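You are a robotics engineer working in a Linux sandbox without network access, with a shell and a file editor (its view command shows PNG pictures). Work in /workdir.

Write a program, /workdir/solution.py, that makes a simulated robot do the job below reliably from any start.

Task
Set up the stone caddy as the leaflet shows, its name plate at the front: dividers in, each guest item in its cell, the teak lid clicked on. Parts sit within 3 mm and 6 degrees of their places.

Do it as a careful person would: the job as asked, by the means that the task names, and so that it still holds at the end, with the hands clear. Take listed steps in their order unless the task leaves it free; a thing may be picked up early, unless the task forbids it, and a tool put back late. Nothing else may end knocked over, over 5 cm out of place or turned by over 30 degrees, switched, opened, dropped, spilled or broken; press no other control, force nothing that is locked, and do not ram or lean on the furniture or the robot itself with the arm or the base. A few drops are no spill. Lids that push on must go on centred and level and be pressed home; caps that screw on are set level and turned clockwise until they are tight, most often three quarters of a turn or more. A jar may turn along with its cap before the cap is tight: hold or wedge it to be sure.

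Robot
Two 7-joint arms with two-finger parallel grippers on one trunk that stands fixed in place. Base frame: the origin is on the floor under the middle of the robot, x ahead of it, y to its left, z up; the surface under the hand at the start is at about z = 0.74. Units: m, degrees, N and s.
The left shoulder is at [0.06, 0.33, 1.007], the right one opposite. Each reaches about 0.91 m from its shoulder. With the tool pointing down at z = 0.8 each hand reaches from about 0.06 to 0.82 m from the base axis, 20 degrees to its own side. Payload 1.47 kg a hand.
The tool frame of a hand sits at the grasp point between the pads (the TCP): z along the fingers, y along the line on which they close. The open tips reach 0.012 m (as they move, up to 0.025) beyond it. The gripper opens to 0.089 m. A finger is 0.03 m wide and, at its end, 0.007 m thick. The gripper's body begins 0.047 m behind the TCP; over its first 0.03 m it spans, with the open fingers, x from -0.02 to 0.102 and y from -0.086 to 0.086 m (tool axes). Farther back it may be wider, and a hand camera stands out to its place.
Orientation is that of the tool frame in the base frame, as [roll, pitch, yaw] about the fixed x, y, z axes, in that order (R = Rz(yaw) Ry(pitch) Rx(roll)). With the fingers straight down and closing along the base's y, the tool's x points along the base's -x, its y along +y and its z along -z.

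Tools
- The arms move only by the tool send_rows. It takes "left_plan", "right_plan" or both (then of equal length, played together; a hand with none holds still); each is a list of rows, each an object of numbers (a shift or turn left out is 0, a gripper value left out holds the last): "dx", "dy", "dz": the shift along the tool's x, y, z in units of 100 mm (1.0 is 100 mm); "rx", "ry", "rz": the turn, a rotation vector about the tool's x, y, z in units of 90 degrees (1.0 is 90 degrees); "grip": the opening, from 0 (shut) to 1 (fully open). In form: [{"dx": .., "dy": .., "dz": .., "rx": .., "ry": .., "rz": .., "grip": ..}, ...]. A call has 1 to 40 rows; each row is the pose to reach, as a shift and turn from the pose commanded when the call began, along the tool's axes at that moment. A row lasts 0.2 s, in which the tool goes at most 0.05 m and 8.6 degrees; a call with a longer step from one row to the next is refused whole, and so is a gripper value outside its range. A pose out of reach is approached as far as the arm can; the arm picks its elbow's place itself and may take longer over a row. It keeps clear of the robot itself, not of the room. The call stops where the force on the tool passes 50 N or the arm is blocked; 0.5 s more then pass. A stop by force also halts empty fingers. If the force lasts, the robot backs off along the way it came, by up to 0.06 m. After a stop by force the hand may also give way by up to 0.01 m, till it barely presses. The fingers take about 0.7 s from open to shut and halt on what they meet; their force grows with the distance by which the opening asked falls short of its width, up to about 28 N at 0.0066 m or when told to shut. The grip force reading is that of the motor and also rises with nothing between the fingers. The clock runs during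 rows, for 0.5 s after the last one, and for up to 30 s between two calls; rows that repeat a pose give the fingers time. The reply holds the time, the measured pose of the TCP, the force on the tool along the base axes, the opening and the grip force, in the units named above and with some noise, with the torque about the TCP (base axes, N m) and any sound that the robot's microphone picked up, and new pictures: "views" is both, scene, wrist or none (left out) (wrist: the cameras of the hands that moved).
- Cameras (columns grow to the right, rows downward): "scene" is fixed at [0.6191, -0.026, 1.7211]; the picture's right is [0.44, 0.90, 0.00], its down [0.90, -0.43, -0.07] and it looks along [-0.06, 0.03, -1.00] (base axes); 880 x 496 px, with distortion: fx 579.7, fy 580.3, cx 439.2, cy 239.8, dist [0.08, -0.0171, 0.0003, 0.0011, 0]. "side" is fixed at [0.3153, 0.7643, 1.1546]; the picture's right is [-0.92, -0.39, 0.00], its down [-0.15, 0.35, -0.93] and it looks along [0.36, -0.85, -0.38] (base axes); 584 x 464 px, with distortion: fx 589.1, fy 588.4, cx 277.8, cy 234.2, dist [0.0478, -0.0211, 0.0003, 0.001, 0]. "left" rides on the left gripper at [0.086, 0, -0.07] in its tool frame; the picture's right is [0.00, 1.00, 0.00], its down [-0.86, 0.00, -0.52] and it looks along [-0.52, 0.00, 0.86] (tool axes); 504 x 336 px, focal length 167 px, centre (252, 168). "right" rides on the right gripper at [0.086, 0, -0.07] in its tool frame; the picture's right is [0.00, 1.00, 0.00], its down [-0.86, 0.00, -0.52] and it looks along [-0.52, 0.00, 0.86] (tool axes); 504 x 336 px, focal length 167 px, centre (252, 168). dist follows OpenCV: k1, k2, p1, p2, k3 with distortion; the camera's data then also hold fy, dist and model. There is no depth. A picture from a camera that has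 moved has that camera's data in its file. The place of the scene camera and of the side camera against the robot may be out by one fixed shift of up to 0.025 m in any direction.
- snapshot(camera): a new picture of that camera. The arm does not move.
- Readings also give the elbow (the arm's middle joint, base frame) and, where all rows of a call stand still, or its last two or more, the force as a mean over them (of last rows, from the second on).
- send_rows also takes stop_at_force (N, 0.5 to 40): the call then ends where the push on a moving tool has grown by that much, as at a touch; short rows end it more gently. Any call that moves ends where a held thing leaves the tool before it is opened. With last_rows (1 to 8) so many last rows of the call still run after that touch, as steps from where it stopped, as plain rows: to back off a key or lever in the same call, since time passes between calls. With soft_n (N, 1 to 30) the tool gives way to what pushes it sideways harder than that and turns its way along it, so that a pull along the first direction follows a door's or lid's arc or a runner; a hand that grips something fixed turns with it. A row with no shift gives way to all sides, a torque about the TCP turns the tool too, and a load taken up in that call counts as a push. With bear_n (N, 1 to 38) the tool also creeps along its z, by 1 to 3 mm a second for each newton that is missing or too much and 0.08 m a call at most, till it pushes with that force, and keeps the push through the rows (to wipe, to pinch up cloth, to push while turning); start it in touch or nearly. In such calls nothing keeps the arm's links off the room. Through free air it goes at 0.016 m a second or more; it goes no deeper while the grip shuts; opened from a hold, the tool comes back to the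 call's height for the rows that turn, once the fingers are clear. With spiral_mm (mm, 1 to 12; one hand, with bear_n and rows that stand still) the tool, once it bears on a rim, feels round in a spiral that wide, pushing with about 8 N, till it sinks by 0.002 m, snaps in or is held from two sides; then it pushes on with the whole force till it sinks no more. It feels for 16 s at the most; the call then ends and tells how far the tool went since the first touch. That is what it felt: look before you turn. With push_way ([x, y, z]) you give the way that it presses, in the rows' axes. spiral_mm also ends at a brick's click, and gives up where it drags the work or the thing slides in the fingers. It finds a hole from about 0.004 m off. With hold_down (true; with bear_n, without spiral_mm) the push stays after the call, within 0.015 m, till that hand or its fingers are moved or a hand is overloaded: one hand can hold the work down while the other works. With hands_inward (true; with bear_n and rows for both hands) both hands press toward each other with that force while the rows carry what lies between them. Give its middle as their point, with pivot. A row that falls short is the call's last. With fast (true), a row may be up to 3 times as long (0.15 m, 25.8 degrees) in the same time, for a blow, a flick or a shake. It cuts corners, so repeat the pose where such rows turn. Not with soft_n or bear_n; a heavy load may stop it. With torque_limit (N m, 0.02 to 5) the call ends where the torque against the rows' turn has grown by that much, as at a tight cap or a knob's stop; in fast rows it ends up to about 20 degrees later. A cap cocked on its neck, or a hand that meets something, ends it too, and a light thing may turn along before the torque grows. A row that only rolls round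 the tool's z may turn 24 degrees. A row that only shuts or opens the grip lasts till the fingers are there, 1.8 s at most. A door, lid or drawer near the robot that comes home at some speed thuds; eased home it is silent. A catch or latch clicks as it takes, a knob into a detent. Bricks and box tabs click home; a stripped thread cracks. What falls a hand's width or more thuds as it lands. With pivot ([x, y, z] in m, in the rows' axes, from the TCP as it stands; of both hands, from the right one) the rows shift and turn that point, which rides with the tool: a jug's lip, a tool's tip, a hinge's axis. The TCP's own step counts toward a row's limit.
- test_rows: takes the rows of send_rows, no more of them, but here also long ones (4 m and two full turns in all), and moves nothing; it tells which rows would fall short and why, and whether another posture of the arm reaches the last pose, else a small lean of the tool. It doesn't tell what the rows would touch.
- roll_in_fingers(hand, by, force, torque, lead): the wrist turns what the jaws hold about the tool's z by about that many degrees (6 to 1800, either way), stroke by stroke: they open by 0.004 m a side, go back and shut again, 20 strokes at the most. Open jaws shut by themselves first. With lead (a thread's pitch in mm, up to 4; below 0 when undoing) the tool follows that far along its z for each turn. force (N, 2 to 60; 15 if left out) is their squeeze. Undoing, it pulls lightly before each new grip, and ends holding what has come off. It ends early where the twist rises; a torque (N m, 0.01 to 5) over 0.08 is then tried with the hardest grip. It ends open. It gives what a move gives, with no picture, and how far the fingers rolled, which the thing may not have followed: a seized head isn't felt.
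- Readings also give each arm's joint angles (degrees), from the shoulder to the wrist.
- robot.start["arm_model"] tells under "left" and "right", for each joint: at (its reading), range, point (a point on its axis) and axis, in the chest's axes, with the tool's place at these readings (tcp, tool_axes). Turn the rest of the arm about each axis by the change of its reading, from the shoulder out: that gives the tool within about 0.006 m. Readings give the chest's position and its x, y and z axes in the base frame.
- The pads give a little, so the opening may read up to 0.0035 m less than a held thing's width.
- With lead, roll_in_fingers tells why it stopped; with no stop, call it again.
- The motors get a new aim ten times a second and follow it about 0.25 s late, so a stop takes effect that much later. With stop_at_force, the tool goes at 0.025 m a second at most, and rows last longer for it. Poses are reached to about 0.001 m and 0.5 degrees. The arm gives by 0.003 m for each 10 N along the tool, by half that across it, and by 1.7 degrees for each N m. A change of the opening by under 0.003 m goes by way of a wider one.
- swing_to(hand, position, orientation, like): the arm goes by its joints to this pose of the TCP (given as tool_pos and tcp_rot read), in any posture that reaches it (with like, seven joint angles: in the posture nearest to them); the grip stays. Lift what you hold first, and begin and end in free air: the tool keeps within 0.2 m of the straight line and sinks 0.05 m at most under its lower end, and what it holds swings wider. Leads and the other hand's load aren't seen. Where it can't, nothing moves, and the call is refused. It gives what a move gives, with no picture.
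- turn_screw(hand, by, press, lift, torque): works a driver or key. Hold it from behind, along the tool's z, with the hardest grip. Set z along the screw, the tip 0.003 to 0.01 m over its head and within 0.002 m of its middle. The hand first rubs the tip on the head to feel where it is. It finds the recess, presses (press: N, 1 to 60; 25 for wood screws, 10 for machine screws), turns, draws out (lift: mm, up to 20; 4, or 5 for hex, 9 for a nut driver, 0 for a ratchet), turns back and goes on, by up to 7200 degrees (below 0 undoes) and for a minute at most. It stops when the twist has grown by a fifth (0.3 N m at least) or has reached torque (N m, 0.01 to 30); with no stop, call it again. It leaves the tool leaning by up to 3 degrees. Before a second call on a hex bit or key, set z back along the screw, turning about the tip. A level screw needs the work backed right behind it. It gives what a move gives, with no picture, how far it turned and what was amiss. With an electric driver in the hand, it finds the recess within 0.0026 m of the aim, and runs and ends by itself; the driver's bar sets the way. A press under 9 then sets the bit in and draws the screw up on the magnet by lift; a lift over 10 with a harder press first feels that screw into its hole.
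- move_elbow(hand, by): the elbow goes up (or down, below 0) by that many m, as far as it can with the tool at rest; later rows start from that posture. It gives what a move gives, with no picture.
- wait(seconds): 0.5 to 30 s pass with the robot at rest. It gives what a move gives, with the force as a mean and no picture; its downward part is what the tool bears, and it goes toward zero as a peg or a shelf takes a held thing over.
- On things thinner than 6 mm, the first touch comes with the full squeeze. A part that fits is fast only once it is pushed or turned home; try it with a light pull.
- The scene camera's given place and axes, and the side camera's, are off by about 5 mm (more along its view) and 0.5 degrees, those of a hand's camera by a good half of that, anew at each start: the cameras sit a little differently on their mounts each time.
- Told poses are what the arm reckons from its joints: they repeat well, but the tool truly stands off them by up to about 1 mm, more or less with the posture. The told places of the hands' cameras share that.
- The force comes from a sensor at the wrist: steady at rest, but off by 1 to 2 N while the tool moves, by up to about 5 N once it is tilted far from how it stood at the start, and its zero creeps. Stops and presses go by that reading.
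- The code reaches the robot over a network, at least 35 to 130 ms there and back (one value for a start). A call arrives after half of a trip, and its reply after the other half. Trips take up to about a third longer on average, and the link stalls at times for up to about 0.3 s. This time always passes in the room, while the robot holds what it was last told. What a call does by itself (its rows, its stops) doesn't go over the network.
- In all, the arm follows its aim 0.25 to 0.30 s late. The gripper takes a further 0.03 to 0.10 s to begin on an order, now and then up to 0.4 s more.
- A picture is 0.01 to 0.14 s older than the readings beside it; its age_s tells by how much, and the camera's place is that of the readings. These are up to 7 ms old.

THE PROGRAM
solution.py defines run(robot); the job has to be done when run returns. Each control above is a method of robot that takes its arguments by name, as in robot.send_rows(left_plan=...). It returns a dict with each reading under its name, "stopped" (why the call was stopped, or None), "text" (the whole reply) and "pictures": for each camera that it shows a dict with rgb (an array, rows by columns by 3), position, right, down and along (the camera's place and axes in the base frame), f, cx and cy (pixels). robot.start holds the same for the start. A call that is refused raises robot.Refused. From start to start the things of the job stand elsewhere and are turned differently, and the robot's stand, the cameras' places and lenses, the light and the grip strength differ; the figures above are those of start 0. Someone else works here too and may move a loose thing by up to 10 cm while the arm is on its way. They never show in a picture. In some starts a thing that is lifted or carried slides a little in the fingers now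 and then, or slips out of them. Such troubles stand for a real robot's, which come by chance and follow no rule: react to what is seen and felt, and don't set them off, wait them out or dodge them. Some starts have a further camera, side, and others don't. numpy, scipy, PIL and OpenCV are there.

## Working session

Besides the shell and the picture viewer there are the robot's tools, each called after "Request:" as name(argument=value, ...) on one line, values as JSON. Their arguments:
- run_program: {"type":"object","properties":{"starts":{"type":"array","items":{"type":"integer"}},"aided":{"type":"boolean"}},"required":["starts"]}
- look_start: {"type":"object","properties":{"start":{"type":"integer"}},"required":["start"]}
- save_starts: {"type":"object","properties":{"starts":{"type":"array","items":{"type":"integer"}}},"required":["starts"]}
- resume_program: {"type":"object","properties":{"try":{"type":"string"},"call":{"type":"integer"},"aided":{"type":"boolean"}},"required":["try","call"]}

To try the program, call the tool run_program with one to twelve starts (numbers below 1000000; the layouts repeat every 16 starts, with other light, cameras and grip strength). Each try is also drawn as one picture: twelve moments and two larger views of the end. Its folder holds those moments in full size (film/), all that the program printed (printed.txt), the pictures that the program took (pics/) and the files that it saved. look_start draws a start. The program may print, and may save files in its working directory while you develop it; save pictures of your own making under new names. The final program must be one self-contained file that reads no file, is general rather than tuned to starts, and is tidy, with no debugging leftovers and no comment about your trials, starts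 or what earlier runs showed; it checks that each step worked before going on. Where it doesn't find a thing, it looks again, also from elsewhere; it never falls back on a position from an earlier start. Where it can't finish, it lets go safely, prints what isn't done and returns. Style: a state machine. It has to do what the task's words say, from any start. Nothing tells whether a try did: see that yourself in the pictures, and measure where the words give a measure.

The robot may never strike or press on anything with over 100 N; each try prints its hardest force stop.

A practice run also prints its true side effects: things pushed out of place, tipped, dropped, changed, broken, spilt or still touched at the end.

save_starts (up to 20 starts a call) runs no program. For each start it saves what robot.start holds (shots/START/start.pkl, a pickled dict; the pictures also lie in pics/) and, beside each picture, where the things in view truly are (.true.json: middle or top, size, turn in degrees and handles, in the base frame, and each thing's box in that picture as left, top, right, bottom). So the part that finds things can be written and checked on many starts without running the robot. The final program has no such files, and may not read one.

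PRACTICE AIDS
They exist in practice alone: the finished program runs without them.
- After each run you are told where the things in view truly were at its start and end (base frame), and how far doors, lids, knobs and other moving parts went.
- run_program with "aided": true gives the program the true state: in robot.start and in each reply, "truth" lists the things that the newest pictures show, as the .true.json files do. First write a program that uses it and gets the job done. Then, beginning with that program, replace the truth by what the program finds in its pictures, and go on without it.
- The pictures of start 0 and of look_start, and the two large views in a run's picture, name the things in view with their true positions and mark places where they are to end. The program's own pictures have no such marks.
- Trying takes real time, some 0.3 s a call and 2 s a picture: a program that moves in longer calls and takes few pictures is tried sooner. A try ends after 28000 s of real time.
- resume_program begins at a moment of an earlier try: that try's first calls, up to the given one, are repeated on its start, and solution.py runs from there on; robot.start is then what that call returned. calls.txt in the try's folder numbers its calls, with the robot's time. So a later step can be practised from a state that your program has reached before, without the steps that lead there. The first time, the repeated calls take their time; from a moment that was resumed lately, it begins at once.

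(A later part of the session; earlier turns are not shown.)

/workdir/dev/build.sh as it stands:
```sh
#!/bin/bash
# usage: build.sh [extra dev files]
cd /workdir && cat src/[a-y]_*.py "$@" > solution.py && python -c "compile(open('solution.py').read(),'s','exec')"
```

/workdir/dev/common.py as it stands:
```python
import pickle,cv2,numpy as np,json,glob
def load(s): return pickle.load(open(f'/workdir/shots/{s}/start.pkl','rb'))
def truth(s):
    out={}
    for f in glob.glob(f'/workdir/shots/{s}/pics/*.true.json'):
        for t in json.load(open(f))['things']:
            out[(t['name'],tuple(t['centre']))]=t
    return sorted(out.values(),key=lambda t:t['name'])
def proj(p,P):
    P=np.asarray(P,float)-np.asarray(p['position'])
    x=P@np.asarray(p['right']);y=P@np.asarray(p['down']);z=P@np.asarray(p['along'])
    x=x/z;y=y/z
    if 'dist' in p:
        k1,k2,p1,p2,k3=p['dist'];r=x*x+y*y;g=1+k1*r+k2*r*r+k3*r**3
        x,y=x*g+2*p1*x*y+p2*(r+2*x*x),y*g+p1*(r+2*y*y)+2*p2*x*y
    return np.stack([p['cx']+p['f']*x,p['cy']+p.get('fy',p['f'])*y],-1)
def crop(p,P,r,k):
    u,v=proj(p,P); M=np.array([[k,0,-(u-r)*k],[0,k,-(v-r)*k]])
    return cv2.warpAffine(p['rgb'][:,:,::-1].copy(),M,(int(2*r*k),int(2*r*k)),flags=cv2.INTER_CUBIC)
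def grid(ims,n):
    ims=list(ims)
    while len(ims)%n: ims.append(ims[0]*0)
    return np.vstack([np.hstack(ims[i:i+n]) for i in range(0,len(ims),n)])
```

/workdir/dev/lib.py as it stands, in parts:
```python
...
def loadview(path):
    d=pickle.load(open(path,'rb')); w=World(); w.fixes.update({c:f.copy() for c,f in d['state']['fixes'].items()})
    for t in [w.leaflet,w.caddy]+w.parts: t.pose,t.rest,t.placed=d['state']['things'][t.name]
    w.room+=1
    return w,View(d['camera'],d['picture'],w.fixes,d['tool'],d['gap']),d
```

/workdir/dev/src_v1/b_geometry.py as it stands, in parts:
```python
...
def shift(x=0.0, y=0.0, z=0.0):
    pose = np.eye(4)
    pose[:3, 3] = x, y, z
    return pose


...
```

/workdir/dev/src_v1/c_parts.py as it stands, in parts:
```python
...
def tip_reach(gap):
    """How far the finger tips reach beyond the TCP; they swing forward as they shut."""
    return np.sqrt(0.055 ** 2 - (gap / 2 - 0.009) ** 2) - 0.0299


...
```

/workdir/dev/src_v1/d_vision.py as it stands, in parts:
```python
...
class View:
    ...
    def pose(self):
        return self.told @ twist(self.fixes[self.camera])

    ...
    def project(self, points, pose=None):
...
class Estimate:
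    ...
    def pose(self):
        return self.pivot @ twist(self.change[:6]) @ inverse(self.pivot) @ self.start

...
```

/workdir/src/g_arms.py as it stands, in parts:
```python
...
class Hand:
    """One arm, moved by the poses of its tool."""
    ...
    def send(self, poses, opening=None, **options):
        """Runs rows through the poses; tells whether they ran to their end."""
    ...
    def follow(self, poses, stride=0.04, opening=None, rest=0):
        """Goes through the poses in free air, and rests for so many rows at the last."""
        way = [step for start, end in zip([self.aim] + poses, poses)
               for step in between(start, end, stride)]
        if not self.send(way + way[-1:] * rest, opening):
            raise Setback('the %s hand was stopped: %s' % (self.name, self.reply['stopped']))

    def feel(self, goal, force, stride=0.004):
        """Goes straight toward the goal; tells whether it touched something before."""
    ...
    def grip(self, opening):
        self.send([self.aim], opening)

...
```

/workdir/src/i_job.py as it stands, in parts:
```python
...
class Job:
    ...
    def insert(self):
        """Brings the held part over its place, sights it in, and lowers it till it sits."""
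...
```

```bash
cd /workdir; cat > /tmp/a.py <<'E'
import pickle,glob
for s,ns in ((7,(315,333,347)),(6,(328,343,360)),(4,(344,357)),(8,(290,307,322))):
  for n in ns:
    d=pickle.load(open('runs/021_start%d/views/%03d.pkl'%(s,n),'rb'))
    print(s,n)
    for t in d['truth']:
        if any(k in t['name'] for k in ('lid','jar','box','caddy')): print('   ',{k:v for k,v in t.items() if k not in('box','boxes')})
E
python3 /tmp/a.py | cut -c1-260; sed -n 312,332p runs/021_start7/calls.txt | cut -c1-200
```

```text
7 315
    {'name': 'stone caddy', 'centre': [0.52, 0.084, 0.76], 'size': [0.154, 0.109, 0.04], 'yaw': -90.0, 'tilt': 0, 'foot_top_z': [0.74, 0.78]}
    {'name': 'bath salts box', 'centre': [0.497, 0.129, 0.783], 'size': [0.037, 0.037, 0.058], 'yaw': 180.0, 'tilt': 0, 'foot_top_z': [0.754, 0.812]}
    {'name': 'shower cap box', 'centre': [0.498, 0.04, 0.783], 'size': [0.037, 0.037, 0.058], 'yaw': -91.0, 'tilt': 0, 'foot_top_z': [0.754, 0.812]}
    {'name': 'cotton jar', 'centre': [0.497, 0.085, 0.78], 'size': [0.036, 0.036, 0.053], 'yaw': 99.0, 'tilt': 0, 'foot_top_z': [0.754, 0.807]}
    {'name': 'teak lid', 'centre': [0.498, 0.084, 0.826], 'size': [0.036, 0.036, 0.014], 'yaw': 74.0, 'tilt': 0, 'foot_top_z': [0.819, 0.833]}
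7 333
    {'name': 'stone caddy', 'centre': [0.52, 0.084, 0.76], 'size': [0.154, 0.109, 0.04], 'yaw': -90.0, 'tilt': 0, 'foot_top_z': [0.74, 0.78]}
    {'name': 'bath salts box', 'centre': [0.498, 0.131, 0.783], 'size': [0.037, 0.037, 0.058], 'yaw': 180.0, 'tilt': 0, 'foot_top_z': [0.754, 0.812]}
    {'name': 'shower cap box', 'centre': [0.499, 0.041, 0.783], 'size': [0.037, 0.037, 0.058], 'yaw': -90.0, 'tilt': 0, 'foot_top_z': [0.754, 0.812]}
    {'name': 'cotton jar', 'centre': [0.497, 0.086, 0.78], 'size': [0.036, 0.036, 0.053], 'yaw': 97.0, 'tilt': 0, 'foot_top_z': [0.754, 0.807]}
    {'name': 'teak lid', 'centre': [0.497, 0.085, 0.828], 'size': [0.036, 0.036, 0.014], 'yaw': 74.0, 'tilt': 0, 'foot_top_z': [0.821, 0.835]}
7 347
    {'name': 'stone caddy', 'centre': [0.52, 0.084, 0.76], 'size': [0.154, 0.109, 0.04], 'yaw': -90.0, 'tilt': 0, 'foot_top_z': [0.74, 0.78]}
    {'name': 'bath salts box', 'centre': [0.499, 0.131, 0.783], 'size': [0.037, 0.037, 0.058], 'yaw': 180.0, 'tilt': 0, 'foot_top_z': [0.754, 0.812]}
    {'name': 'shower cap box', 'centre': [0.499, 0.041, 0.783], 'size': [0.037, 0.037, 0.058], 'yaw': -90.0, 'tilt': 0, 'foot_top_z': [0.754, 0.812]}
    {'name': 'cotton jar', 'centre': [0.498, 0.086, 0.78], 'size': [0.036, 0.036, 0.053], 'yaw': 97.0, 'tilt': 0, 'foot_top_z': [0.754, 0.807]}
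    {'name': 'teak lid', 'centre': [0.497, 0.086, 0.828], 'size': [0.036, 0.036, 0.014], 'yaw': 74.0, 'tilt': 0, 'foot_top_z': [0.821, 0.835]}
6 328
    {'name': 'stone caddy', 'centre': [0.561, 0.021, 0.76], 'size': [0.154, 0.109, 0.04], 'yaw': -90.0, 'tilt': 0, 'foot_top_z': [0.74, 0.78]}
    {'name': 'bath salts box', 'centre': [0.538, 0.066, 0.783], 'size': [0.037, 0.037, 0.058], 'yaw': -90.0, 'tilt': 0, 'foot_top_z': [0.754, 0.812]}
    {'name': 'shower cap box', 'centre': [0.538, -0.024, 0.783], 'size': [0.037, 0.037, 0.058], 'yaw': 0.0, 'tilt': 0, 'foot_top_z': [0.754, 0.812]}
    {'name': 'cotton jar', 'centre': [0.539, 0.021, 0.78], 'size': [0.036, 0.036, 0.053], 'yaw': -9.0, 'tilt': 0, 'foot_top_z': [0.754, 0.807]}
    {'name': 'teak lid', 'centre': [0.537, 0.022, 0.829], 'size': [0.036, 0.036, 0.014], 'yaw': -45.0, 'tilt': 0, 'foot_top_z': [0.822, 0.836]}
6 343
    {'name': 'stone caddy', 'centre': [0.561, 0.021, 0.76], 'size': [0.154, 0.109, 0.04], 'yaw': -90.0, 'tilt': 0, 'foot_top_z': [0.74, 0.78]}
    {'name': 'bath salts box', 'centre': [0.539, 0.066, 0.783], 'size': [0.037, 0.037, 0.058], 'yaw': -90.0, 'tilt': 0, 'foot_top_z': [0.754, 0.812]}
    {'name': 'shower cap box', 'centre': [0.539, -0.024, 0.783], 'size': [0.037, 0.037, 0.058], 'yaw': 0.0, 'tilt': 0, 'foot_top_z': [0.754, 0.812]}
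    {'name': 'cotton jar', 'centre': [0.539, 0.022, 0.78], 'size': [0.036, 0.036, 0.053], 'yaw': -9.0, 'tilt': 0, 'foot_top_z': [0.754, 0.807]}
    {'name': 'teak lid', 'centre': [0.538, 0.021, 0.83], 'size': [0.036, 0.036, 0.014], 'yaw': -45.0, 'tilt': 0, 'foot_top_z': [0.822, 0.837]}
6 360
    {'name': 'stone caddy', 'centre': [0.561, 0.021, 0.76], 'size': [0.154, 0.109, 0.04], 'yaw': -90.0, 'tilt': 0, 'foot_top_z': [0.74, 0.78]}
    {'name': 'bath salts box', 'centre': [0.539, 0.067, 0.783], 'size': [0.037, 0.037, 0.058], 'yaw': -90.0, 'tilt': 0, 'foot_top_z': [0.754, 0.812]}
    {'name': 'shower cap box', 'centre': [0.54, -0.023, 0.783], 'size': [0.037, 0.037, 0.058], 'yaw': 0.0, 'tilt': 0, 'foot_top_z': [0.754, 0.812]}
    {'name': 'cotton jar', 'centre': [0.539, 0.022, 0.78], 'size': [0.036, 0.036, 0.053], 'yaw': -9.0, 'tilt': 0, 'foot_top_z': [0.754, 0.807]}
    {'name': 'teak lid', 'centre': [0.537, 0.021, 0.83], 'size': [0.036, 0.036, 0.014], 'yaw': -45.0, 'tilt': 0, 'foot_top_z': [0.822, 0.837]}
4 344
    {'name': 'stone caddy', 'centre': [0.581, 0.023, 0.76], 'size': [0.154, 0.109, 0.04], 'yaw': -89.0, 'tilt': 0, 'foot_top_z': [0.74, 0.78]}
    {'name': 'bath salts box', 'centre': [0.557, 0.067, 0.783], 'size': [0.037, 0.037, 0.058], 'yaw': 91.0, 'tilt': 0, 'foot_top_z': [0.754, 0.812]}
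    {'name': 'shower cap box', 'centre': [0.559, -0.022, 0.783], 'size': [0.037, 0.037, 0.058], 'yaw': -89.0, 'tilt': 0, 'foot_top_z': [0.754, 0.812]}
    {'name': 'cotton jar', 'centre': [0.559, 0.023, 0.78], 'size': [0.036, 0.036, 0.053], 'yaw': 9.0, 'tilt': 0, 'foot_top_z': [0.754, 0.807]}
    {'name': 'teak lid', 'centre': [0.558, 0.022, 0.829], 'size': [0.036, 0.036, 0.014], 'yaw': 115.0, 'tilt': 1, 'foot_top_z': [0.822, 0.836]}
4 357
    {'name': 'stone caddy', 'centre': [0.581, 0.023, 0.76], 'size': [0.154, 0.109, 0.04], 'yaw': -89.0, 'tilt': 0, 'foot_top_z': [0.74, 0.78]}
    {'name': 'bath salts box', 'centre': [0.557, 0.067, 0.783], 'size': [0.037, 0.037, 0.058], 'yaw': 91.0, 'tilt': 0, 'foot_top_z': [0.754, 0.812]}
    {'name': 'shower cap box', 'centre': [0.559, -0.022, 0.783], 'size': [0.037, 0.037, 0.058], 'yaw': -90.0, 'tilt': 0, 'foot_top_z': [0.754, 0.812]}
    {'name': 'cotton jar', 'centre': [0.559, 0.022, 0.78], 'size': [0.036, 0.036, 0.053], 'yaw': 9.0, 'tilt': 0, 'foot_top_z': [0.754, 0.807]}
    {'name': 'teak lid', 'centre': [0.559, 0.022, 0.807], 'size': [0.036, 0.036, 0.014], 'yaw': 115.0, 'tilt': 0, 'foot_top_z': [0.8, 0.814]}
8 290
    {'name': 'stone caddy', 'centre': [0.601, -0.118, 0.76], 'size': [0.154, 0.109, 0.04], 'yaw': -90.0, 'tilt': 0, 'foot_top_z': [0.74, 0.78]}
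    {'name': 'bath salts box', 'centre': [0.578, -0.072, 0.783], 'size': [0.037, 0.037, 0.058], 'yaw': 180.0, 'tilt': 0, 'foot_top_z': [0.754, 0.812]}
    {'name': 'shower cap box', 'centre': [0.579, -0.163, 0.783], 'size': [0.037, 0.037, 0.058], 'yaw': -180.0, 'tilt': 0, 'foot_top_z': [0.754, 0.812]}
    {'name': 'cotton jar', 'centre': [0.58, -0.117, 0.78], 'size': [0.036, 0.036, 0.053], 'yaw': -105.0, 'tilt': 0, 'foot_top_z': [0.754, 0.807]}
    {'name': 'teak lid', 'centre': [0.579, -0.116, 0.828], 'size': [0.036, 0.036, 0.014], 'yaw': -115.0, 'tilt': 0, 'foot_top_z': [0.821, 0.835]}
8 307
    {'name': 'stone caddy', 'centre': [0.601, -0.118, 0.76], 'size': [0.154, 0.109, 0.04], 'yaw': -90.0, 'tilt': 0, 'foot_top_z': [0.74, 0.78]}
    {'name': 'bath salts box', 'centre': [0.58, -0.071, 0.783], 'size': [0.037, 0.037, 0.058], 'yaw': -180.0, 'tilt': 0, 'foot_top_z': [0.754, 0.812]}
    {'name': 'shower cap box', 'centre': [0.58, -0.162, 0.783], 'size': [0.037, 0.037, 0.058], 'yaw': -180.0, 'tilt': 0, 'foot_top_z': [0.754, 0.812]}
    {'name': 'cotton jar', 'centre': [0.58, -0.116, 0.78], 'size': [0.036, 0.036, 0.053], 'yaw': -106.0, 'tilt': 0, 'foot_top_z': [0.754, 0.807]}
    {'name': 'teak lid', 'centre': [0.58, -0.117, 0.829], 'size': [0.036, 0.036, 0.014], 'yaw': -115.0, 'tilt': 1, 'foot_top_z': [0.821, 0.836]}
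8 322
    {'name': 'stone caddy', 'centre': [0.601, -0.118, 0.76], 'size': [0.154, 0.109, 0.04], 'yaw': -90.0, 'tilt': 0, 'foot_top_z': [0.74, 0.78]}
    {'name': 'bath salts box', 'centre': [0.58, -0.071, 0.783], 'size': [0.037, 0.037, 0.058], 'yaw': -180.0, 'tilt': 0, 'foot_top_z': [0.754, 0.812]}
    {'name': 'shower cap box', 'centre': [0.581, -0.162, 0.783], 'size': [0.037, 0.037, 0.058], 'yaw': -180.0, 'tilt': 0, 'foot_top_z': [0.754, 0.812]}
    {'name': 'cotton jar', 'centre': [0.58, -0.116, 0.78], 'size': [0.036, 0.036, 0.053], 'yaw': -106.0, 'tilt': 0, 'foot_top_z': [0.754, 0.807]}
    {'name': 'teak lid', 'centre': [0.58, -0.117, 0.828], 'size': [0.036, 0.036, 0.014], 'yaw': -115.0, 'tilt': 2, 'foot_top_z': [0.82, 0.836]}
312 694.8 s send_rows
313 699.6 s send_rows
314 703.0 s send_rows
315 704.0 s send_rows
316 706.1 s send_rows
317 707.9 s send_rows
318 709.9 s send_rows
319 712.4 s send_rows
320 713.6 s send_rows
321 715.0 s send_rows
322 716.1 s send_rows
323 717.2 s send_rows
324 718.2 s send_rows
325 719.2 s send_rows
326 720.2 s send_rows
327 721.2 s send_rows
328 722.2 s send_rows
329 723.3 s send_rows
330 724.5 s send_rows
331 725.3 s send_rows
332 727.6 s send_rows
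```

```bash
cd /workdir; cat runs/021_start2/printed.txt; awk '/pick_to_insert shampoo|pick_to_shift shampoo/{f=1} f' runs/021_start2/log.txt | cut -c1-190 | head -110
```

```text
Setback: the right hand was stopped: stopped in row 16 (right hand): the held thing left the tool; the commanded pose is now the measured one
Setback: the right hand was stopped: stopped in row 9 (right hand): the held thing left the tool; the commanded pose is now the measured one
Setback: the right hand was stopped: stopped in row 9 (right hand): the held thing left the tool; the commanded pose is now the measured one
Setback: no hand can take the shampoo
Setback: no hand can take the shampoo
Setback: no hand can take the shampoo
Setback: no hand can take the shampoo
Setback: no hand can take the shampoo
Setback: no hand can take the shampoo
Not done: shampoo, body lotion, shower gel, bath salts, shower cap, cotton jar, teak lid
321 #133 > pick_to_shift shampoo left
331 #136 refine shampoo merit 0.71 share 0.89 150 climb [-1.00 5.00] moved [-2.12 5.00] 0.00 at [755.75 -182.05]
331 #136 merit right shower gel 0.48
331 #136 merit right teak lid 0.63
338 #139 refine shampoo merit 0.62 share 0.83 290 climb [0.00 0.00] moved [0.02 -0.11] 0.00 at [755.77 -182.16]
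344 #143 grip shampoo 35.70 10.20 slant 15 play 12.00
346 #144 > set_down shampoo right
350 #145   ! send_rows stopped in row 16 (right hand): the held thing left the tool; the commanded pose is now the measured one {'heard': 'thud'}
350 #145   EXC Setback('the right hand was stopped: stopped in row 16 (right hand): the held thing left the tool; the commanded pose is now the measured one')
350 #145 > recover shampoo right
351 #146 > survey shampoo right
359 #150   TRUE shower gel [-1.45 5.89 -0.00] tilt 0
359 #150   TRUE missing shampoo [([0.633, -0.19, 0.758], 100.0, 90)]
359 #150 find scene shampoo upright 0.81 0.60 [649.71 -192.14 740.00]
359 #150 find scene shampoo upright 0.81 0.60 [619.74 -196.66 740.00]
359 #150 find scene shampoo fallen 0.88 0.37 [595.27 -201.23 758.00]
359 #150 find scene shampoo fallen 0.93 0.88 [679.79 -186.96 757.98]
359 #150 find scene shampoo fallen 0.88 0.53 [601.27 -200.30 758.01]
359 #150 find scene shampoo fallen 0.93 0.88 [679.81 -186.98 757.98]
359 #150 > choose shampoo right
359 #150 > pick_to_shift shampoo right
370 #153 refine shampoo merit 0.84 share 0.99 134 climb [0.00 4.00] moved [-1.13 4.42] 179.99 at [678.67 -182.56]
370 #153 merit right teak lid 0.50
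377 #156 refine shampoo merit 0.91 share 0.93 252 climb [0.00 0.00] moved [0.04 0.22] 0.03 at [678.72 -182.34]
377 #156 merit right teak lid 0.57
383 #160 grip shampoo 36.10 9.60 slant -45 play 12.00
384 #161 > set_down shampoo right
387 #162   ! send_rows stopped in row 9 (right hand): the held thing left the tool; the commanded pose is now the measured one {}
387 #162   EXC Setback('the right hand was stopped: stopped in row 9 (right hand): the held thing left the tool; the commanded pose is now the measured one')
387 #162 > recover shampoo right
388 #163 > survey shampoo right
394 #166   TRUE shower gel [-1.45 5.89 -0.00] tilt 0
394 #166   TRUE missing shampoo [([0.652, -0.236, 0.758], -75.0, 90)]
394 #166 find scene shampoo upright 0.61 0.23 [656.78 -239.06 740.00]
394 #166 find scene shampoo upright 0.67 0.28 [646.24 -239.98 739.99]
394 #166 find scene shampoo fallen 0.92 0.47 [620.28 -250.53 758.00]
394 #166 find scene shampoo fallen 0.98 0.89 [697.11 -228.71 757.98]
394 #166 find scene shampoo fallen 0.92 0.42 [615.13 -251.38 758.00]
394 #166 find scene shampoo fallen 0.98 0.89 [697.11 -228.71 757.98]
394 #166 find scene shampoo fallen 0.92 0.42 [615.13 -251.38 758.00]
394 #166 find scene shampoo fallen 0.98 0.89 [697.11 -228.71 757.98]
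394 #166 > choose shampoo right
394 #166 > pick_to_shift shampoo right
404 #169 refine shampoo merit 0.85 share 0.93 137 climb [0.00 8.00] moved [-1.11 5.38] 179.65 at [696.01 -223.33]
404 #169 merit right shower gel 0.38
404 #169 merit right teak lid 0.65
410 #172 refine shampoo merit 0.92 share 0.88 255 climb [0.00 0.00] moved [0.06 -0.29] 0.13 at [696.07 -223.62]
410 #172 merit right teak lid 0.65
416 #176 grip shampoo 35.70 9.90 slant -45 play 12.00
417 #177 > set_down shampoo right
430 #182 > survey shampoo right
439 #185   TRUE shower gel [-1.45 5.89 -0.00] tilt 0
439 #185 > choose shampoo right
439 #185 > calibrate shampoo right
464 #194 caddy True [0.74 0.20] 1143 1202 -0.08 [-0.08 0.92 -0.40] [0.23 0.08 0.04]
464 #194 > choose shampoo right
464 #194 > pick_to_insert shampoo right
474 #197 refine shampoo merit 0.85 share 0.87 150 climb [1.00 -1.00] moved [-0.27 0.10] 0.00 at [634.73 -239.90]
474 #197 merit right shower gel 0.53
474 #197 merit right teak lid 0.64
480 #200 refine shampoo merit 0.80 share 0.87 302 climb [0.00 0.00] moved [0.00 -0.15] 0.00 at [634.73 -240.05]
480 #200 merit right shower gel 0.71
480 #200 merit right teak lid 0.62
485 #204 grip shampoo 24.70 25.60 slant 0 play 12.00
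487 #205 > insert shampoo right
489 #206   ! send_rows stopped in row 9 (right hand): the held thing left the tool; the commanded pose is now the measured one {}
489 #206   EXC Setback('the right hand was stopped: stopped in row 9 (right hand): the held thing left the tool; the commanded pose is now the measured one')
489 #206 > recover shampoo right
490 #207 > survey shampoo right
493 #209   TRUE shower gel [-1.45 5.89 -0.00] tilt 0
493 #209   TRUE missing shampoo [([0.666, -0.289, 0.758], 33.0, 90)]
493 #209 find scene shampoo upright 0.66 0.15 [651.27 -277.24 740.00]
493 #209 find scene shampoo upright 0.59 0.16 [657.30 -292.45 740.00]
493 #209 find scene shampoo fallen 0.97 0.82 [642.21 -255.10 758.00]
493 #209 find scene shampoo fallen 0.91 0.58 [691.69 -331.87 757.99]
493 #209 find scene shampoo fallen 0.97 0.82 [642.21 -255.10 758.00]
493 #209 find scene shampoo fallen 0.91 0.58 [691.69 -331.87 757.99]
493 #209 find scene shampoo fallen 0.97 0.82 [642.21 -255.10 758.00]
493 #209 find scene shampoo fallen 0.91 0.58 [691.69 -331.87 757.99]
493 #209 > choose shampoo right
493 #209 > pick_to_shift shampoo right
493 #209   EXC Setback('no hand can take the shampoo')
493 #209 > recover shampoo right
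493 #209 > survey shampoo right
493 #210   TRUE shampoo [-0.92 4.90 0.00] tilt 90
493 #210   TRUE shower gel [-1.45 5.89 -0.00] tilt 0
493 #210 > choose shampoo right
493 #210 > pick_to_shift shampoo right
493 #210   EXC Setback('no hand can take the shampoo')
493 #210 > recover shampoo right
493 #210 > survey shampoo right
493 #211   TRUE shampoo [-0.92 4.90 0.00] tilt 90
493 #211   TRUE shower gel [-1.45 5.89 -0.00] tilt 0
493 #211 > choose shampoo right
493 #211 > pick_to_shift shampoo right
493 #211   EXC Setback('no hand can take the shampoo')
493 #211 > recover shampoo right
493 #211 > survey shampoo right
493 #212   TRUE shampoo [-0.92 4.90 0.00] tilt 90
493 #212   TRUE shower gel [-1.45 5.89 -0.00] tilt 0
493 #212 > choose shampoo right
493 #212 > pick_to_shift shampoo right
493 #212   EXC Setback('no hand can take the shampoo')
493 #212 > recover shampoo right
493 #212 > survey shampoo right
493 #213   TRUE shampoo [-0.92 4.90 0.00] tilt 90
493 #213   TRUE shower gel [-1.45 5.89 -0.00] tilt 0
493 #213 > choose shampoo right
493 #213 > pick_to_shift shampoo right
493 #213   EXC Setback('no hand can take the shampoo')
```

```bash
cd /workdir; cat > dev/e_lid1.py <<'E'

def log(*a): pass
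def run(robot):
    h = Hand(robot, 'right', -1)
    P = lambda *a: print(*[np.round(x, 2) if isinstance(x, (float, np.ndarray)) else x for x in a])
    def tr():
        h.send([h.aim] * 2, views='wrist')
        for t in h.reply.get('truth', []):
            if 'lid' in t['name'] or 'jar' in t['name']: P('  ', t['name'], t['centre'], t['tilt'], t['foot_top_z'])
    P('start', h.pose[:3, 3] * 1000, h.gap * 1000); tr()
    for i in range(3):
        h.feel(shift(z=-0.02) @ h.aim, 2.5, 0.0015)
        P('feel', h.pose[:3, 3] * 1000, h.load[0])
        h.follow([shift(z=-0.001) @ h.aim], rest=2); P('  ', h.pose[:3, 3] * 1000, h.load[0])
        if h.load[0][2] > 1.5: break
    tr()
    at = h.pose.copy()
    h.grip(0.036 + 0.0026)
    h.follow([shift(z=0.025) @ h.aim], 0.01); tr()
    h.grip(0)
    top = shift(z=0.011 - tip_reach(0.036) + tip_reach(0)) @ at
    h.feel(shift(z=-0.004) @ top, 2.5, 0.0015)
    P('touch', (h.pose - top)[:3, 3] * 1000, h.load[0])
    start = h.aim
    for d in np.arange(0.001, 0.0161, 0.001):
        h.send([shift(z=-d) @ start] * 2)
        P('press', d * 1000, (h.pose - top)[:3, 3] * 1000, h.load[0], h.reply.get('heard'))
        if h.reply.get('heard'): break
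    h.follow([shift(z=0.03) @ start], 0.01); tr()
E
dev/build.sh dev/e_lid1.py
```

```text
(no output)
```

Request:
resume_program(try="021_start7", call=318, aided=true)

```text
start 7: the program ran to its end; ended at 734 s after 22 calls; force stops 0; side effects: none; picture: runs/022_start7/film.png
truly, at the start (base frame, m): stone caddy middle [0.586, 0.118, 0.76], turned 176.0 degrees; long divider middle [0.681, 0.294, 0.766], turned -100.0 degrees; short divider middle [0.725, 0.286, 0.766], turned -100.0 degrees; short divider middle [0.769, 0.278, 0.766], turned -100.0 degrees; guest shampoo bottle middle [0.721, 0.02, 0.786], turned -97.0 degrees; guest body lotion bottle middle [0.592, -0.175, 0.786], turned -20.0 degrees; guest shower gel bottle middle [0.614, -0.028, 0.786], turned 86.0 degrees; bath salts box middle [0.538, -0.049, 0.769], turned 4.0 degrees; shower cap box middle [0.556, -0.338, 0.769], turned 86.0 degrees; cotton jar middle [0.739, -0.141, 0.766], turned -68.0 degrees; teak lid middle [0.523, -0.183, 0.747], turned -91.0 degrees; divider stand middle [0.725, 0.286, 0.748], turned -100.0 degrees
truly, at the end (base frame, m): stone caddy middle [0.52, 0.084, 0.76], turned -90.0 degrees; long divider middle [0.52, 0.084, 0.774], turned 89.0 degrees; short divider middle [0.52, 0.107, 0.774], turned 179.0 degrees; short divider middle [0.519, 0.062, 0.774], turned 180.0 degrees; guest shampoo bottle middle [0.544, 0.128, 0.8], turned -23.0 degrees; guest body lotion bottle middle [0.542, 0.085, 0.8], turned 25.0 degrees; guest shower gel bottle middle [0.543, 0.039, 0.8], turned -5.0 degrees; bath salts box middle [0.498, 0.129, 0.783], turned 179.0 degrees; shower cap box middle [0.497, 0.04, 0.783], turned -90.0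 degrees; cotton jar middle [0.498, 0.085, 0.78], turned 100.0 degrees; teak lid middle [0.498, 0.085, 0.807], turned 76.0 degrees; divider stand middle [0.724, 0.286, 0.748], turned -101.0 degrees; leaflet middle [0.915, -0.02, 0.873], turned -85.0 degrees
start [497.2  85.2 840.6] 35.5
   cotton jar [0.497, 0.085, 0.78] 0 [0.754, 0.807]
   teak lid [0.497, 0.085, 0.821] 0 [0.814, 0.828]
feel [497.3  85.5 829. ] [-0.8 -0.1 -0.4]
   [497.5  85.7 828.9] [-0.95 -0.1   1.15]
feel [497.5  85.7 828.9] [-0.4  0.4 -0.1]
   [497.5  85.7 828.9] [-0.99 -0.18  1.19]
feel [497.5  85.7 828.9] [-0.7 -0.1  0.1]
   [497.6  85.8 828.9] [-0.51 -0.13  1.18]
   cotton jar [0.497, 0.085, 0.781] 0 [0.754, 0.807]
   teak lid [0.498, 0.086, 0.809] 0 [0.802, 0.816]
   cotton jar [0.497, 0.085, 0.78] 0 [0.754, 0.807]
   teak lid [0.497, 0.085, 0.808] 0 [0.801, 0.815]
touch [ 0.9  0.2 -0.2] [-0.4 -0.1 -0.4]
press 1.0 [ 1.   0.3 -0.3] [-0.8 -0.2  1.3] None
press 2.0 [ 0.9  0.  -0.3] [-0.5  0.6  2.3] None
press 3.0 [ 0.7  0.4 -0.4] [ 0.  -0.5  3.8] None
press 4.0 [ 0.9  0.3 -0.5] [-0.8 -0.2  5.1] None
press 5.0 [ 1.2  0.5 -0.5] [-1.3 -0.4  6.6] None
press 6.0 [ 1.   0.9 -0.7] [-0.7 -0.6  8. ] None
press 7.0 [ 1.   1.  -1.6] [-2.5 -1.2  8.9] snap
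   cotton jar [0.498, 0.085, 0.78] 0 [0.754, 0.807]
   teak lid [0.498, 0.085, 0.807] 0 [0.8, 0.814]
```

```bash
cd /workdir; for s in 1 2 3 4 5 6 7 8; do echo -n "$s: "; grep "true-hold" runs/021_start$s/log.txt | head -10 | sed 's/.*\[\(.*\)\].*/\1/' | awk '{printf "%.1f ", $3}'; echo -n " | grip "; grep " grip " runs/021_start$s/log.txt | awk '{printf "%s ", $(NF-4)}'; echo; done; grep -h "left the tool" runs/0[01]*/log.txt runs/020*/log.txt | grep '!' | cut -c1-200; grep -B12 "lost the wall" runs/021_start5/log.txt | cut -c1-200
```

```text
1: 0.5 0.3 0.1 0.1 0.7 0.0 -0.4 0.8 1.1 0.0  | grip 25.50 25.30 25.00 26.30 26.90 26.10 10.70 7.80 26.40 21.20 21.10 
2: 0.9 -0.6 0.1  | grip 9.60 24.50 24.10 24.00 10.20 9.60 9.90 25.60 
3: 0.8 0.1 0.5 -0.0 0.2 0.3 1.0 0.1 0.9 -0.2  | grip 22.00 22.00 22.60 23.90 23.40 9.30 23.60 11.50 8.60 23.80 23.60 23.30 
4: -0.2 0.1 0.3 -0.3 -0.2 -0.0 0.7 -0.0 0.1 -0.2  | grip 26.40 26.30 26.60 27.60 8.20 27.30 7.90 27.20 11.10 7.80 27.10 27.10 27.30 
5: 0.9 2.0 -0.3 0.7 -0.6 0.6 0.1 4.4 0.9 0.6  | grip 6.70 26.60 26.20 26.60 19.90 5.70 19.60 19.70 8.30 7.70 6.80 6.40 18.80 16.70 
6: 0.6 0.4 0.0 0.5 -0.2 0.1 0.6 0.1 0.1 -0.4  | grip 26.70 25.40 24.80 26.00 27.00 26.40 9.80 26.00 12.80 11.60 26.40 26.00 27.20 26.30 
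7: 0.9 0.6 0.9 -0.5 0.3 1.0 -0.3 0.9 1.4 0.7  | grip 26.40 26.20 26.50 10.00 27.30 27.10 27.40 10.90 10.80 27.20 26.90 27.10 26.90 
8: 0.0 0.5 0.6 0.3 0.9 -0.3 0.6 0.3 1.2 0.2  | grip 19.40 19.60 19.20 16.30 16.60 16.40 6.10 5.60 14.50 16.10 15.80 16.00 16.00 
637 #15   ! send_rows stopped in row 20 (right hand): the held thing left the tool; the commanded pose is now the measured one {'heard': 'thud'}
76 #18 merit right cotton jar 0.72
76 #18 merit right teak lid 0.48
83 #21 refine shampoo merit 0.85 share 0.51 300 climb [0.00 0.00] moved [2.85 -2.83] 0.00 at [610.76 -68.13]
83 #21 merit right cotton jar 0.61
89 #25 grip shampoo 35.50 6.70 slant 0 play 12.00
91 #26 > set_down shampoo right
100 #30 > survey shampoo right
106 #33 merit scene long divider 0.62
106 #33 merit scene shower gel 0.62
106 #33 > choose shampoo right
106 #33 > slide None right
115 #36 caddy False [-5.47 4.67] 176 295 -0.29 [0.00 0.00 0.00] [0.00 0.00 0.00]
122 #41   EXC Setback('the fingers lost the wall of the caddy')
```

View /workdir/runs/021_start2/film.png

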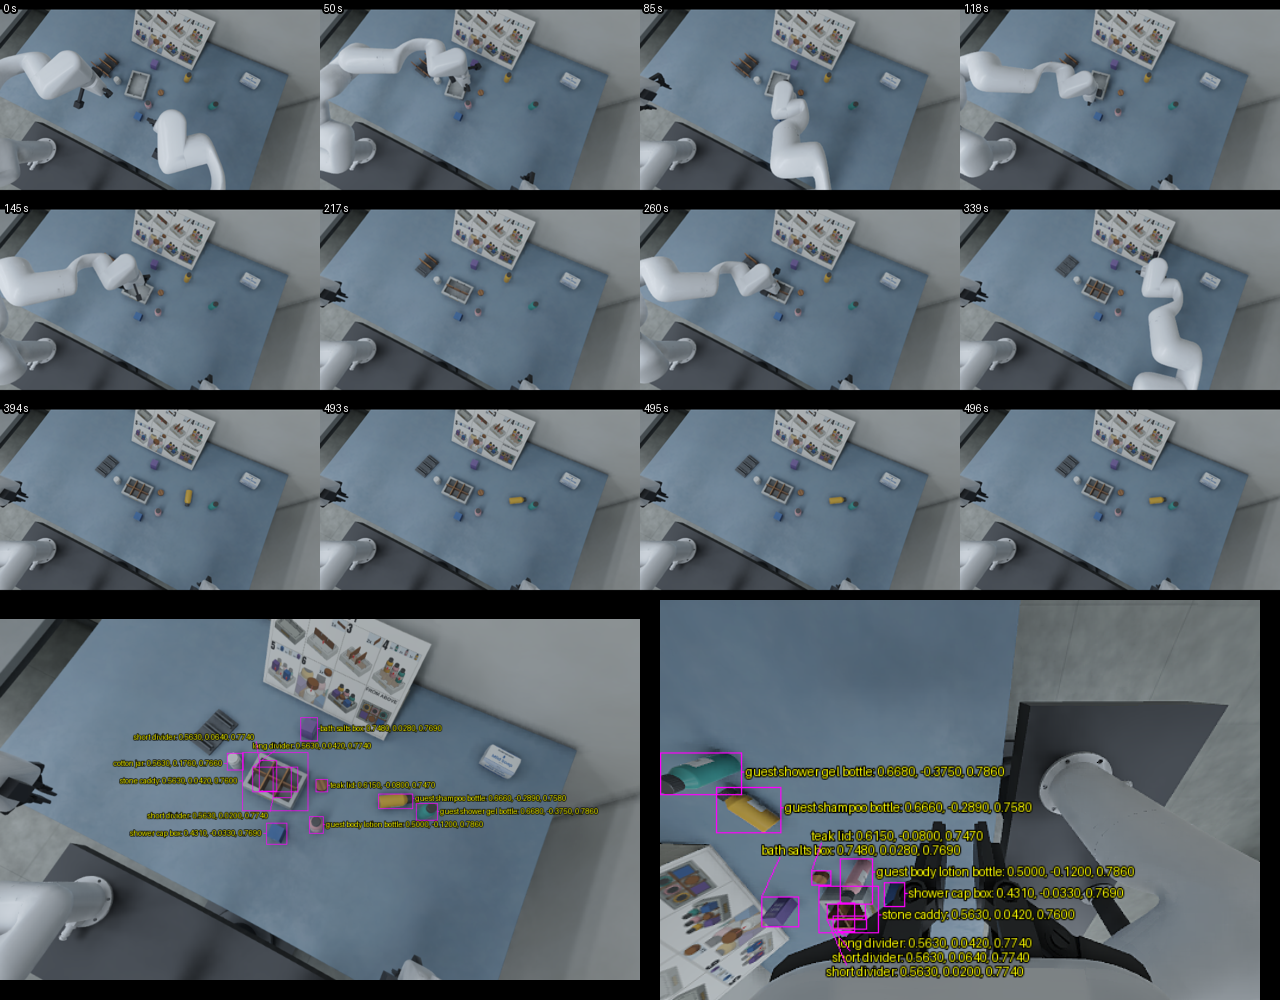

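```bash
cd /workdir; grep "refine" runs/021_start4/log.txt | awk '{print $2,$4,$5}' | tr '\n' ';'; cat > /tmp/b.py <<'E'
import sys; sys.path.insert(0,'/workdir/dev')
from lib import *
import re
ims=[]
for s in (4,7):
  for name in ('bath salts','shower cap','cotton jar','teak lid'):
    ns=[int(l.split()[1][1:]) for l in open('runs/021_start%d/log.txt'%s) if ' refine '+name in l]
    for n in ns[:1]:
        w,v,d=loadview('runs/021_start%d/views/%03d.pkl'%(s,n))
        p=[p for p in w.parts if p.name==name][0]
        c=v.project(p.middle)
        k=3.5
        ims.append(cv2.warpAffine(v.rgb[:,:,::-1].astype(np.uint8),np.array([[k,0,200-k*c[0]],[0,k,200-k*c[1]]]),(400,400),flags=cv2.INTER_CUBIC))
cv2.imwrite('/tmp/o.png',np.vstack([np.hstack(ims[:4]),np.hstack(ims[4:])]))
E
python3 /tmp/b.py
```

```text
#37 long divider;#40 long divider;#61 first short;#64 first short;#90 second short;#93 second short;#116 shampoo merit;#119 shampoo merit;#148 body lotion;#151 body lotion;#166 body lotion;#169 body lotion;#193 shower gel;#196 shower gel;#212 shower gel;#215 shower gel;#237 bath salts;#240 bath salts;#262 shower cap;#265 shower cap;#287 cotton jar;#290 cotton jar;#306 cotton jar;#309 cotton jar;#333 teak lid;#336 teak lid;
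```

View /tmp/o.png

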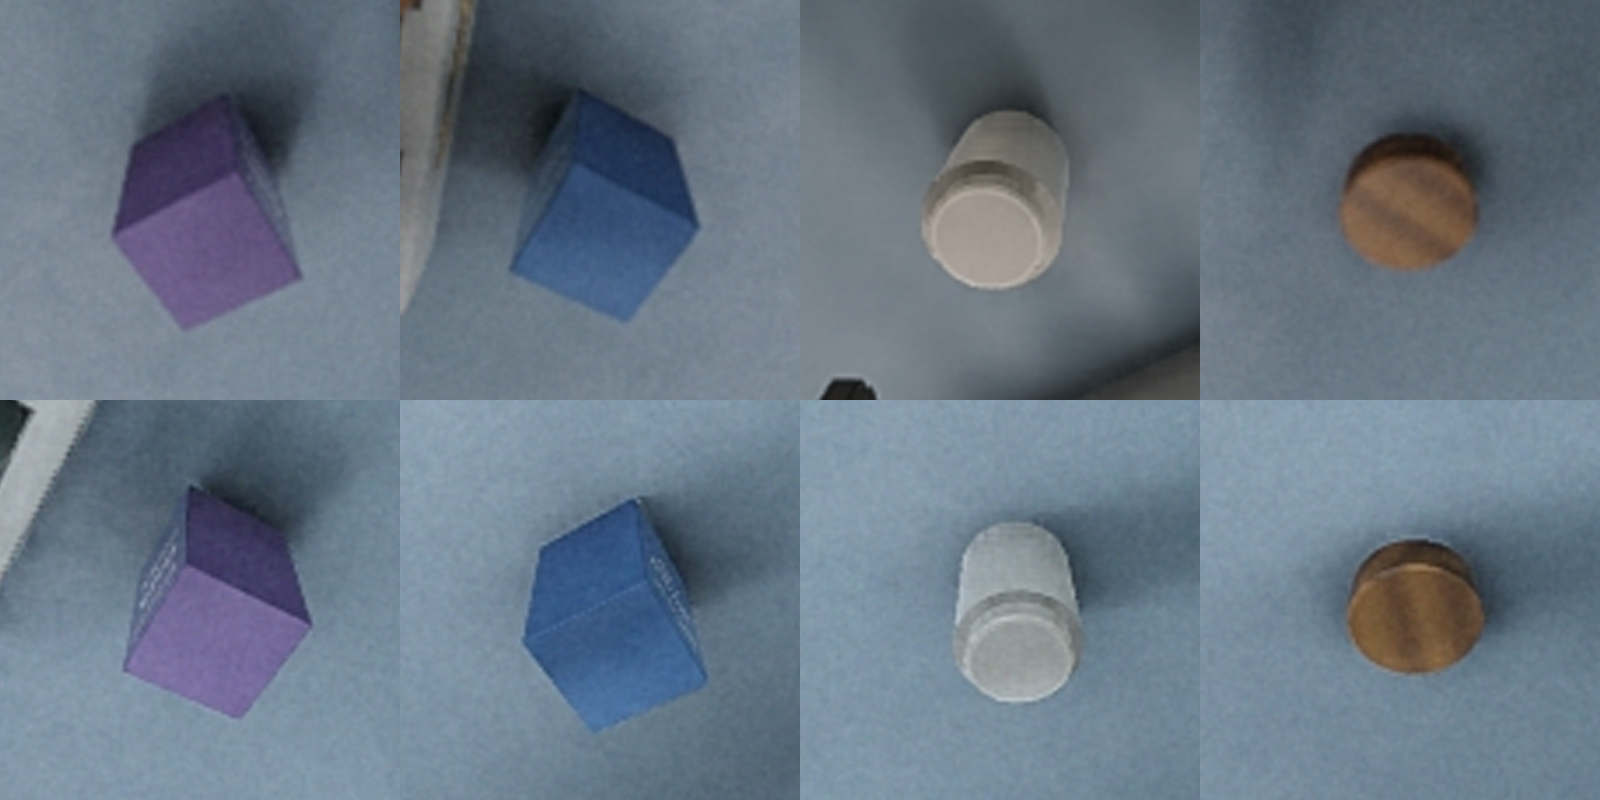

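```bash
cd /workdir; ls runs | head -12; ls runs/001*/pics runs/002*/pics | head -60; ls /workdir/dev /workdir/pics /tmp/*.png | head -120
```

```text
002_start4
003_start0
004_start0
005_start0
006_start0
007_start0
007_start1
007_start15
007_start5
007_start8
007_start9
008_start0
runs/002_start4/pics:
000_left.json
000_left.png
000_right.json
000_right.png
000_scene.json
000_scene.png
000_side.json
000_side.png
/tmp/o.png

/workdir/dev:
build.sh
cal1.py
cal2.py
cal3.py
col.py
common.py
dbg.py
e1.py
e2.py
e3.py
e4.py
e5.py
e6.py
e7.py
e8.py
e_lid1.py
lib.py
m2.py
mini.py
montage.py
out
src_v1
t1.py
t10.py
t11.py
t2.py
t3.py
t4.py
t5.py
t6.py
t7.py
t8.py
t9.py

/workdir/pics:
m1.pngls: cannot access 'runs/001*/pics': No such file or directory
```

```bash
cd /workdir; ls dev/out | head -80; for d in runs/00[3-6]*; do echo $d; ls $d/pics | grep png | tr '\n' ' '; echo; done; cat shots/0/pics/*side*.true.json 2>/dev/null | head -c 1500
```

```text
a.png
b.png
m0.png
m1.png
m2.png
m3.png
runs/003_start0
000_left.png 000_right.png 000_scene.png 000_side.png 002_left.png 005_left.png 009_left.png 011_left.png 014_left.png 018_left.png 020_left.png 027_right.png 032_right.png 034_scene.png 
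runs/004_start0
000_left.png 000_right.png 000_scene.png 000_side.png 006_left.png 009_left.png 011_left.png 013_left.png 016_left.png 018_left.png 024_left.png 029_left.png 
runs/005_start0
000_left.png 000_right.png 000_scene.png 000_side.png 
runs/006_start0
000_left.png 000_right.png 000_scene.png 000_side.png 004_scene.png 005_side.png 008_left.png 012_left.png 015_left.png 019_left.png 022_left.png 026_left.png 029_left.png 033_left.png 035_left.png 037_left.png 040_left.png 042_left.png 044_left.png 046_left.png 048_left.png 051_left.png 054_left.png 058_left.png 061_left.png 065_left.png 068_left.png 072_left.png 075_left.png 079_left.png 082_left.png 086_left.png 090_left.png 093_left.png 096_left.png 103_right.png 105_right.png 110_right.png 112_right.png 117_right.png 119_right.png 124_right.png 126_right.png 131_right.png 135_right.png 140_right.png 145_right.png 147_right.png 152_right.png 154_right.png 158_right.png 161_right.png 165_right.png 167_right.png 172_right.png 174_right.png 177_right.png 180_right.png 182_right.png 184_right.png 
{"time_s": 0.0, "things": [{"name": "stone caddy", "centre": [0.625, 0.125, 0.76], "size": [0.154, 0.109, 0.04], "yaw": -39.0, "tilt": 0, "foot_top_z": [0.74, 0.78], "box": [190, 253, 311, 343]}, {"name": "long divider", "centre": [0.543, 0.318, 0.766], "size": [0.137, 0.005, 0.04], "yaw": -86.0, "tilt": 0, "foot_top_z": [0.746, 0.786], "box": [209, 334, 264, 446]}, {"name": "short divider", "centre": [0.587, 0.321, 0.766], "size": [0.092, 0.005, 0.04], "yaw": -86.0, "tilt": 0, "foot_top_z": [0.746, 0.786], "box": [176, 337, 220, 421]}, {"name": "short divider", "centre": [0.632, 0.325, 0.766], "size": [0.092, 0.005, 0.04], "yaw": -86.0, "tilt": 0, "foot_top_z": [0.746, 0.786], "box": [135, 330, 184, 411]}, {"name": "guest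 shampoo bottle", "centre": [0.452, 0.104, 0.786], "size": [0.036, 0.036, 0.092], "yaw": -179.0, "tilt": 0, "foot_top_z": [0.74, 0.832], "box": [362, 257, 394, 332]}, {"name": "guest body lotion bottle", "centre": [0.439, -0.028, 0.786], "size": [0.036, 0.036, 0.092], "yaw": -90.0, "tilt": 0, "foot_top_z": [0.74, 0.832], "box": [394, 223, 423, 290]}, {"name": "guest shower gel bottle", "centre": [0.673, -0.151, 0.786], "size": [0.036, 0.036, 0.092], "yaw": 167.0, "tilt": 0, "foot_top_z": [0.74, 0.832], "box": [279, 182, 300, 236]}, {"name": "bath salts box", "centre": [0.778, -0.168, 0.769], "size": [0.037, 0.037, 0.058], "yaw": -146.0, "tilt": 0, "foot_top_z": [0.74, 0.798], "box": [229, 188, 252, 225]}, {"name": "shower cap box", "centre": [0.627, -0.283, 
```

```bash
cd /workdir; cat > /tmp/b.py <<'E'
import cv2,numpy as np,glob
fs=sorted(glob.glob('runs/003_start0/pics/0[0-3][1-9]_*.png')+glob.glob('runs/003_start0/pics/020_*.png'))
ims=[cv2.putText(cv2.resize(cv2.imread(f),(400,267)),f[-14:],(5,20),0,.6,(0,255,255),1) for f in fs]
while len(ims)%4: ims.append(ims[0]*0)
cv2.imwrite('/tmp/o.png',np.vstack([np.hstack(ims[i:i+4]) for i in range(0,len(ims),4)]))
E
python3 /tmp/b.py
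```

```text
(no output)
```

View /tmp/o.png

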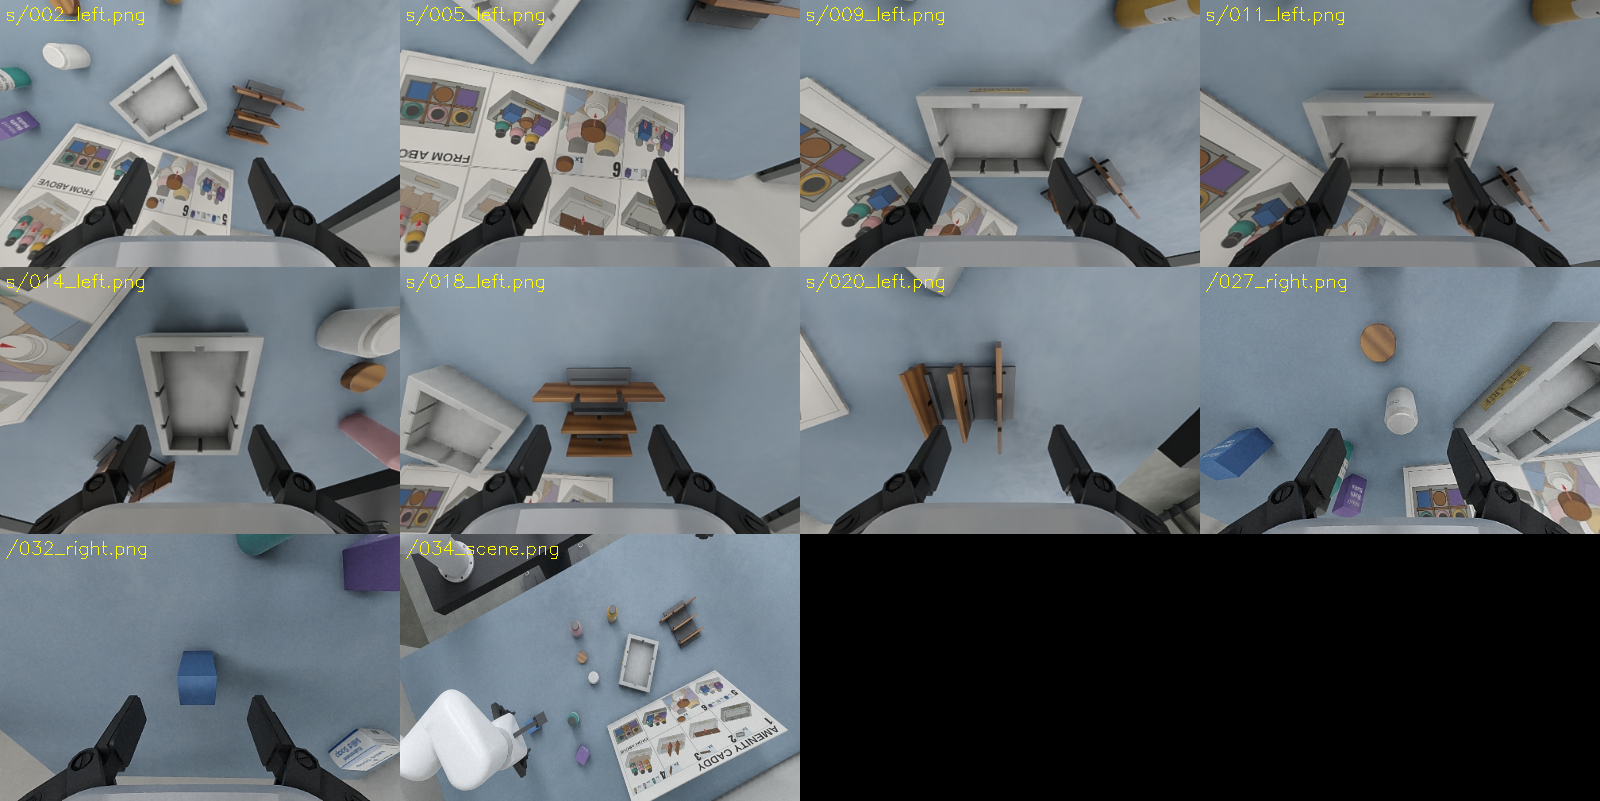

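```bash
cd /workdir; cat > /tmp/b.py <<'E'
import cv2,numpy as np,glob
a=cv2.imread('runs/003_start0/pics/005_left.png')[::-1,::-1]
a=cv2.resize(a[90:270,130:504],None,fx=4,fy=4,interpolation=cv2.INTER_CUBIC)
b=cv2.imread('runs/003_start0/pics/027_right.png')[::-1,::-1]
b=cv2.resize(b[10:100,270:360],None,fx=4,fy=4,interpolation=cv2.INTER_CUBIC)
c=cv2.imread('runs/003_start0/pics/002_left.png')[::-1,::-1]
c=cv2.resize(c[130:220,414:504],None,fx=4,fy=4,interpolation=cv2.INTER_CUBIC)
o=np.zeros((1080,1496,3),np.uint8); o[:720]=a; o[720:,:360]=b; o[720:,360:720]=c
cv2.imwrite('/tmp/o.png',o)
E
python3 /tmp/b.py
```

```text
(no output)
```

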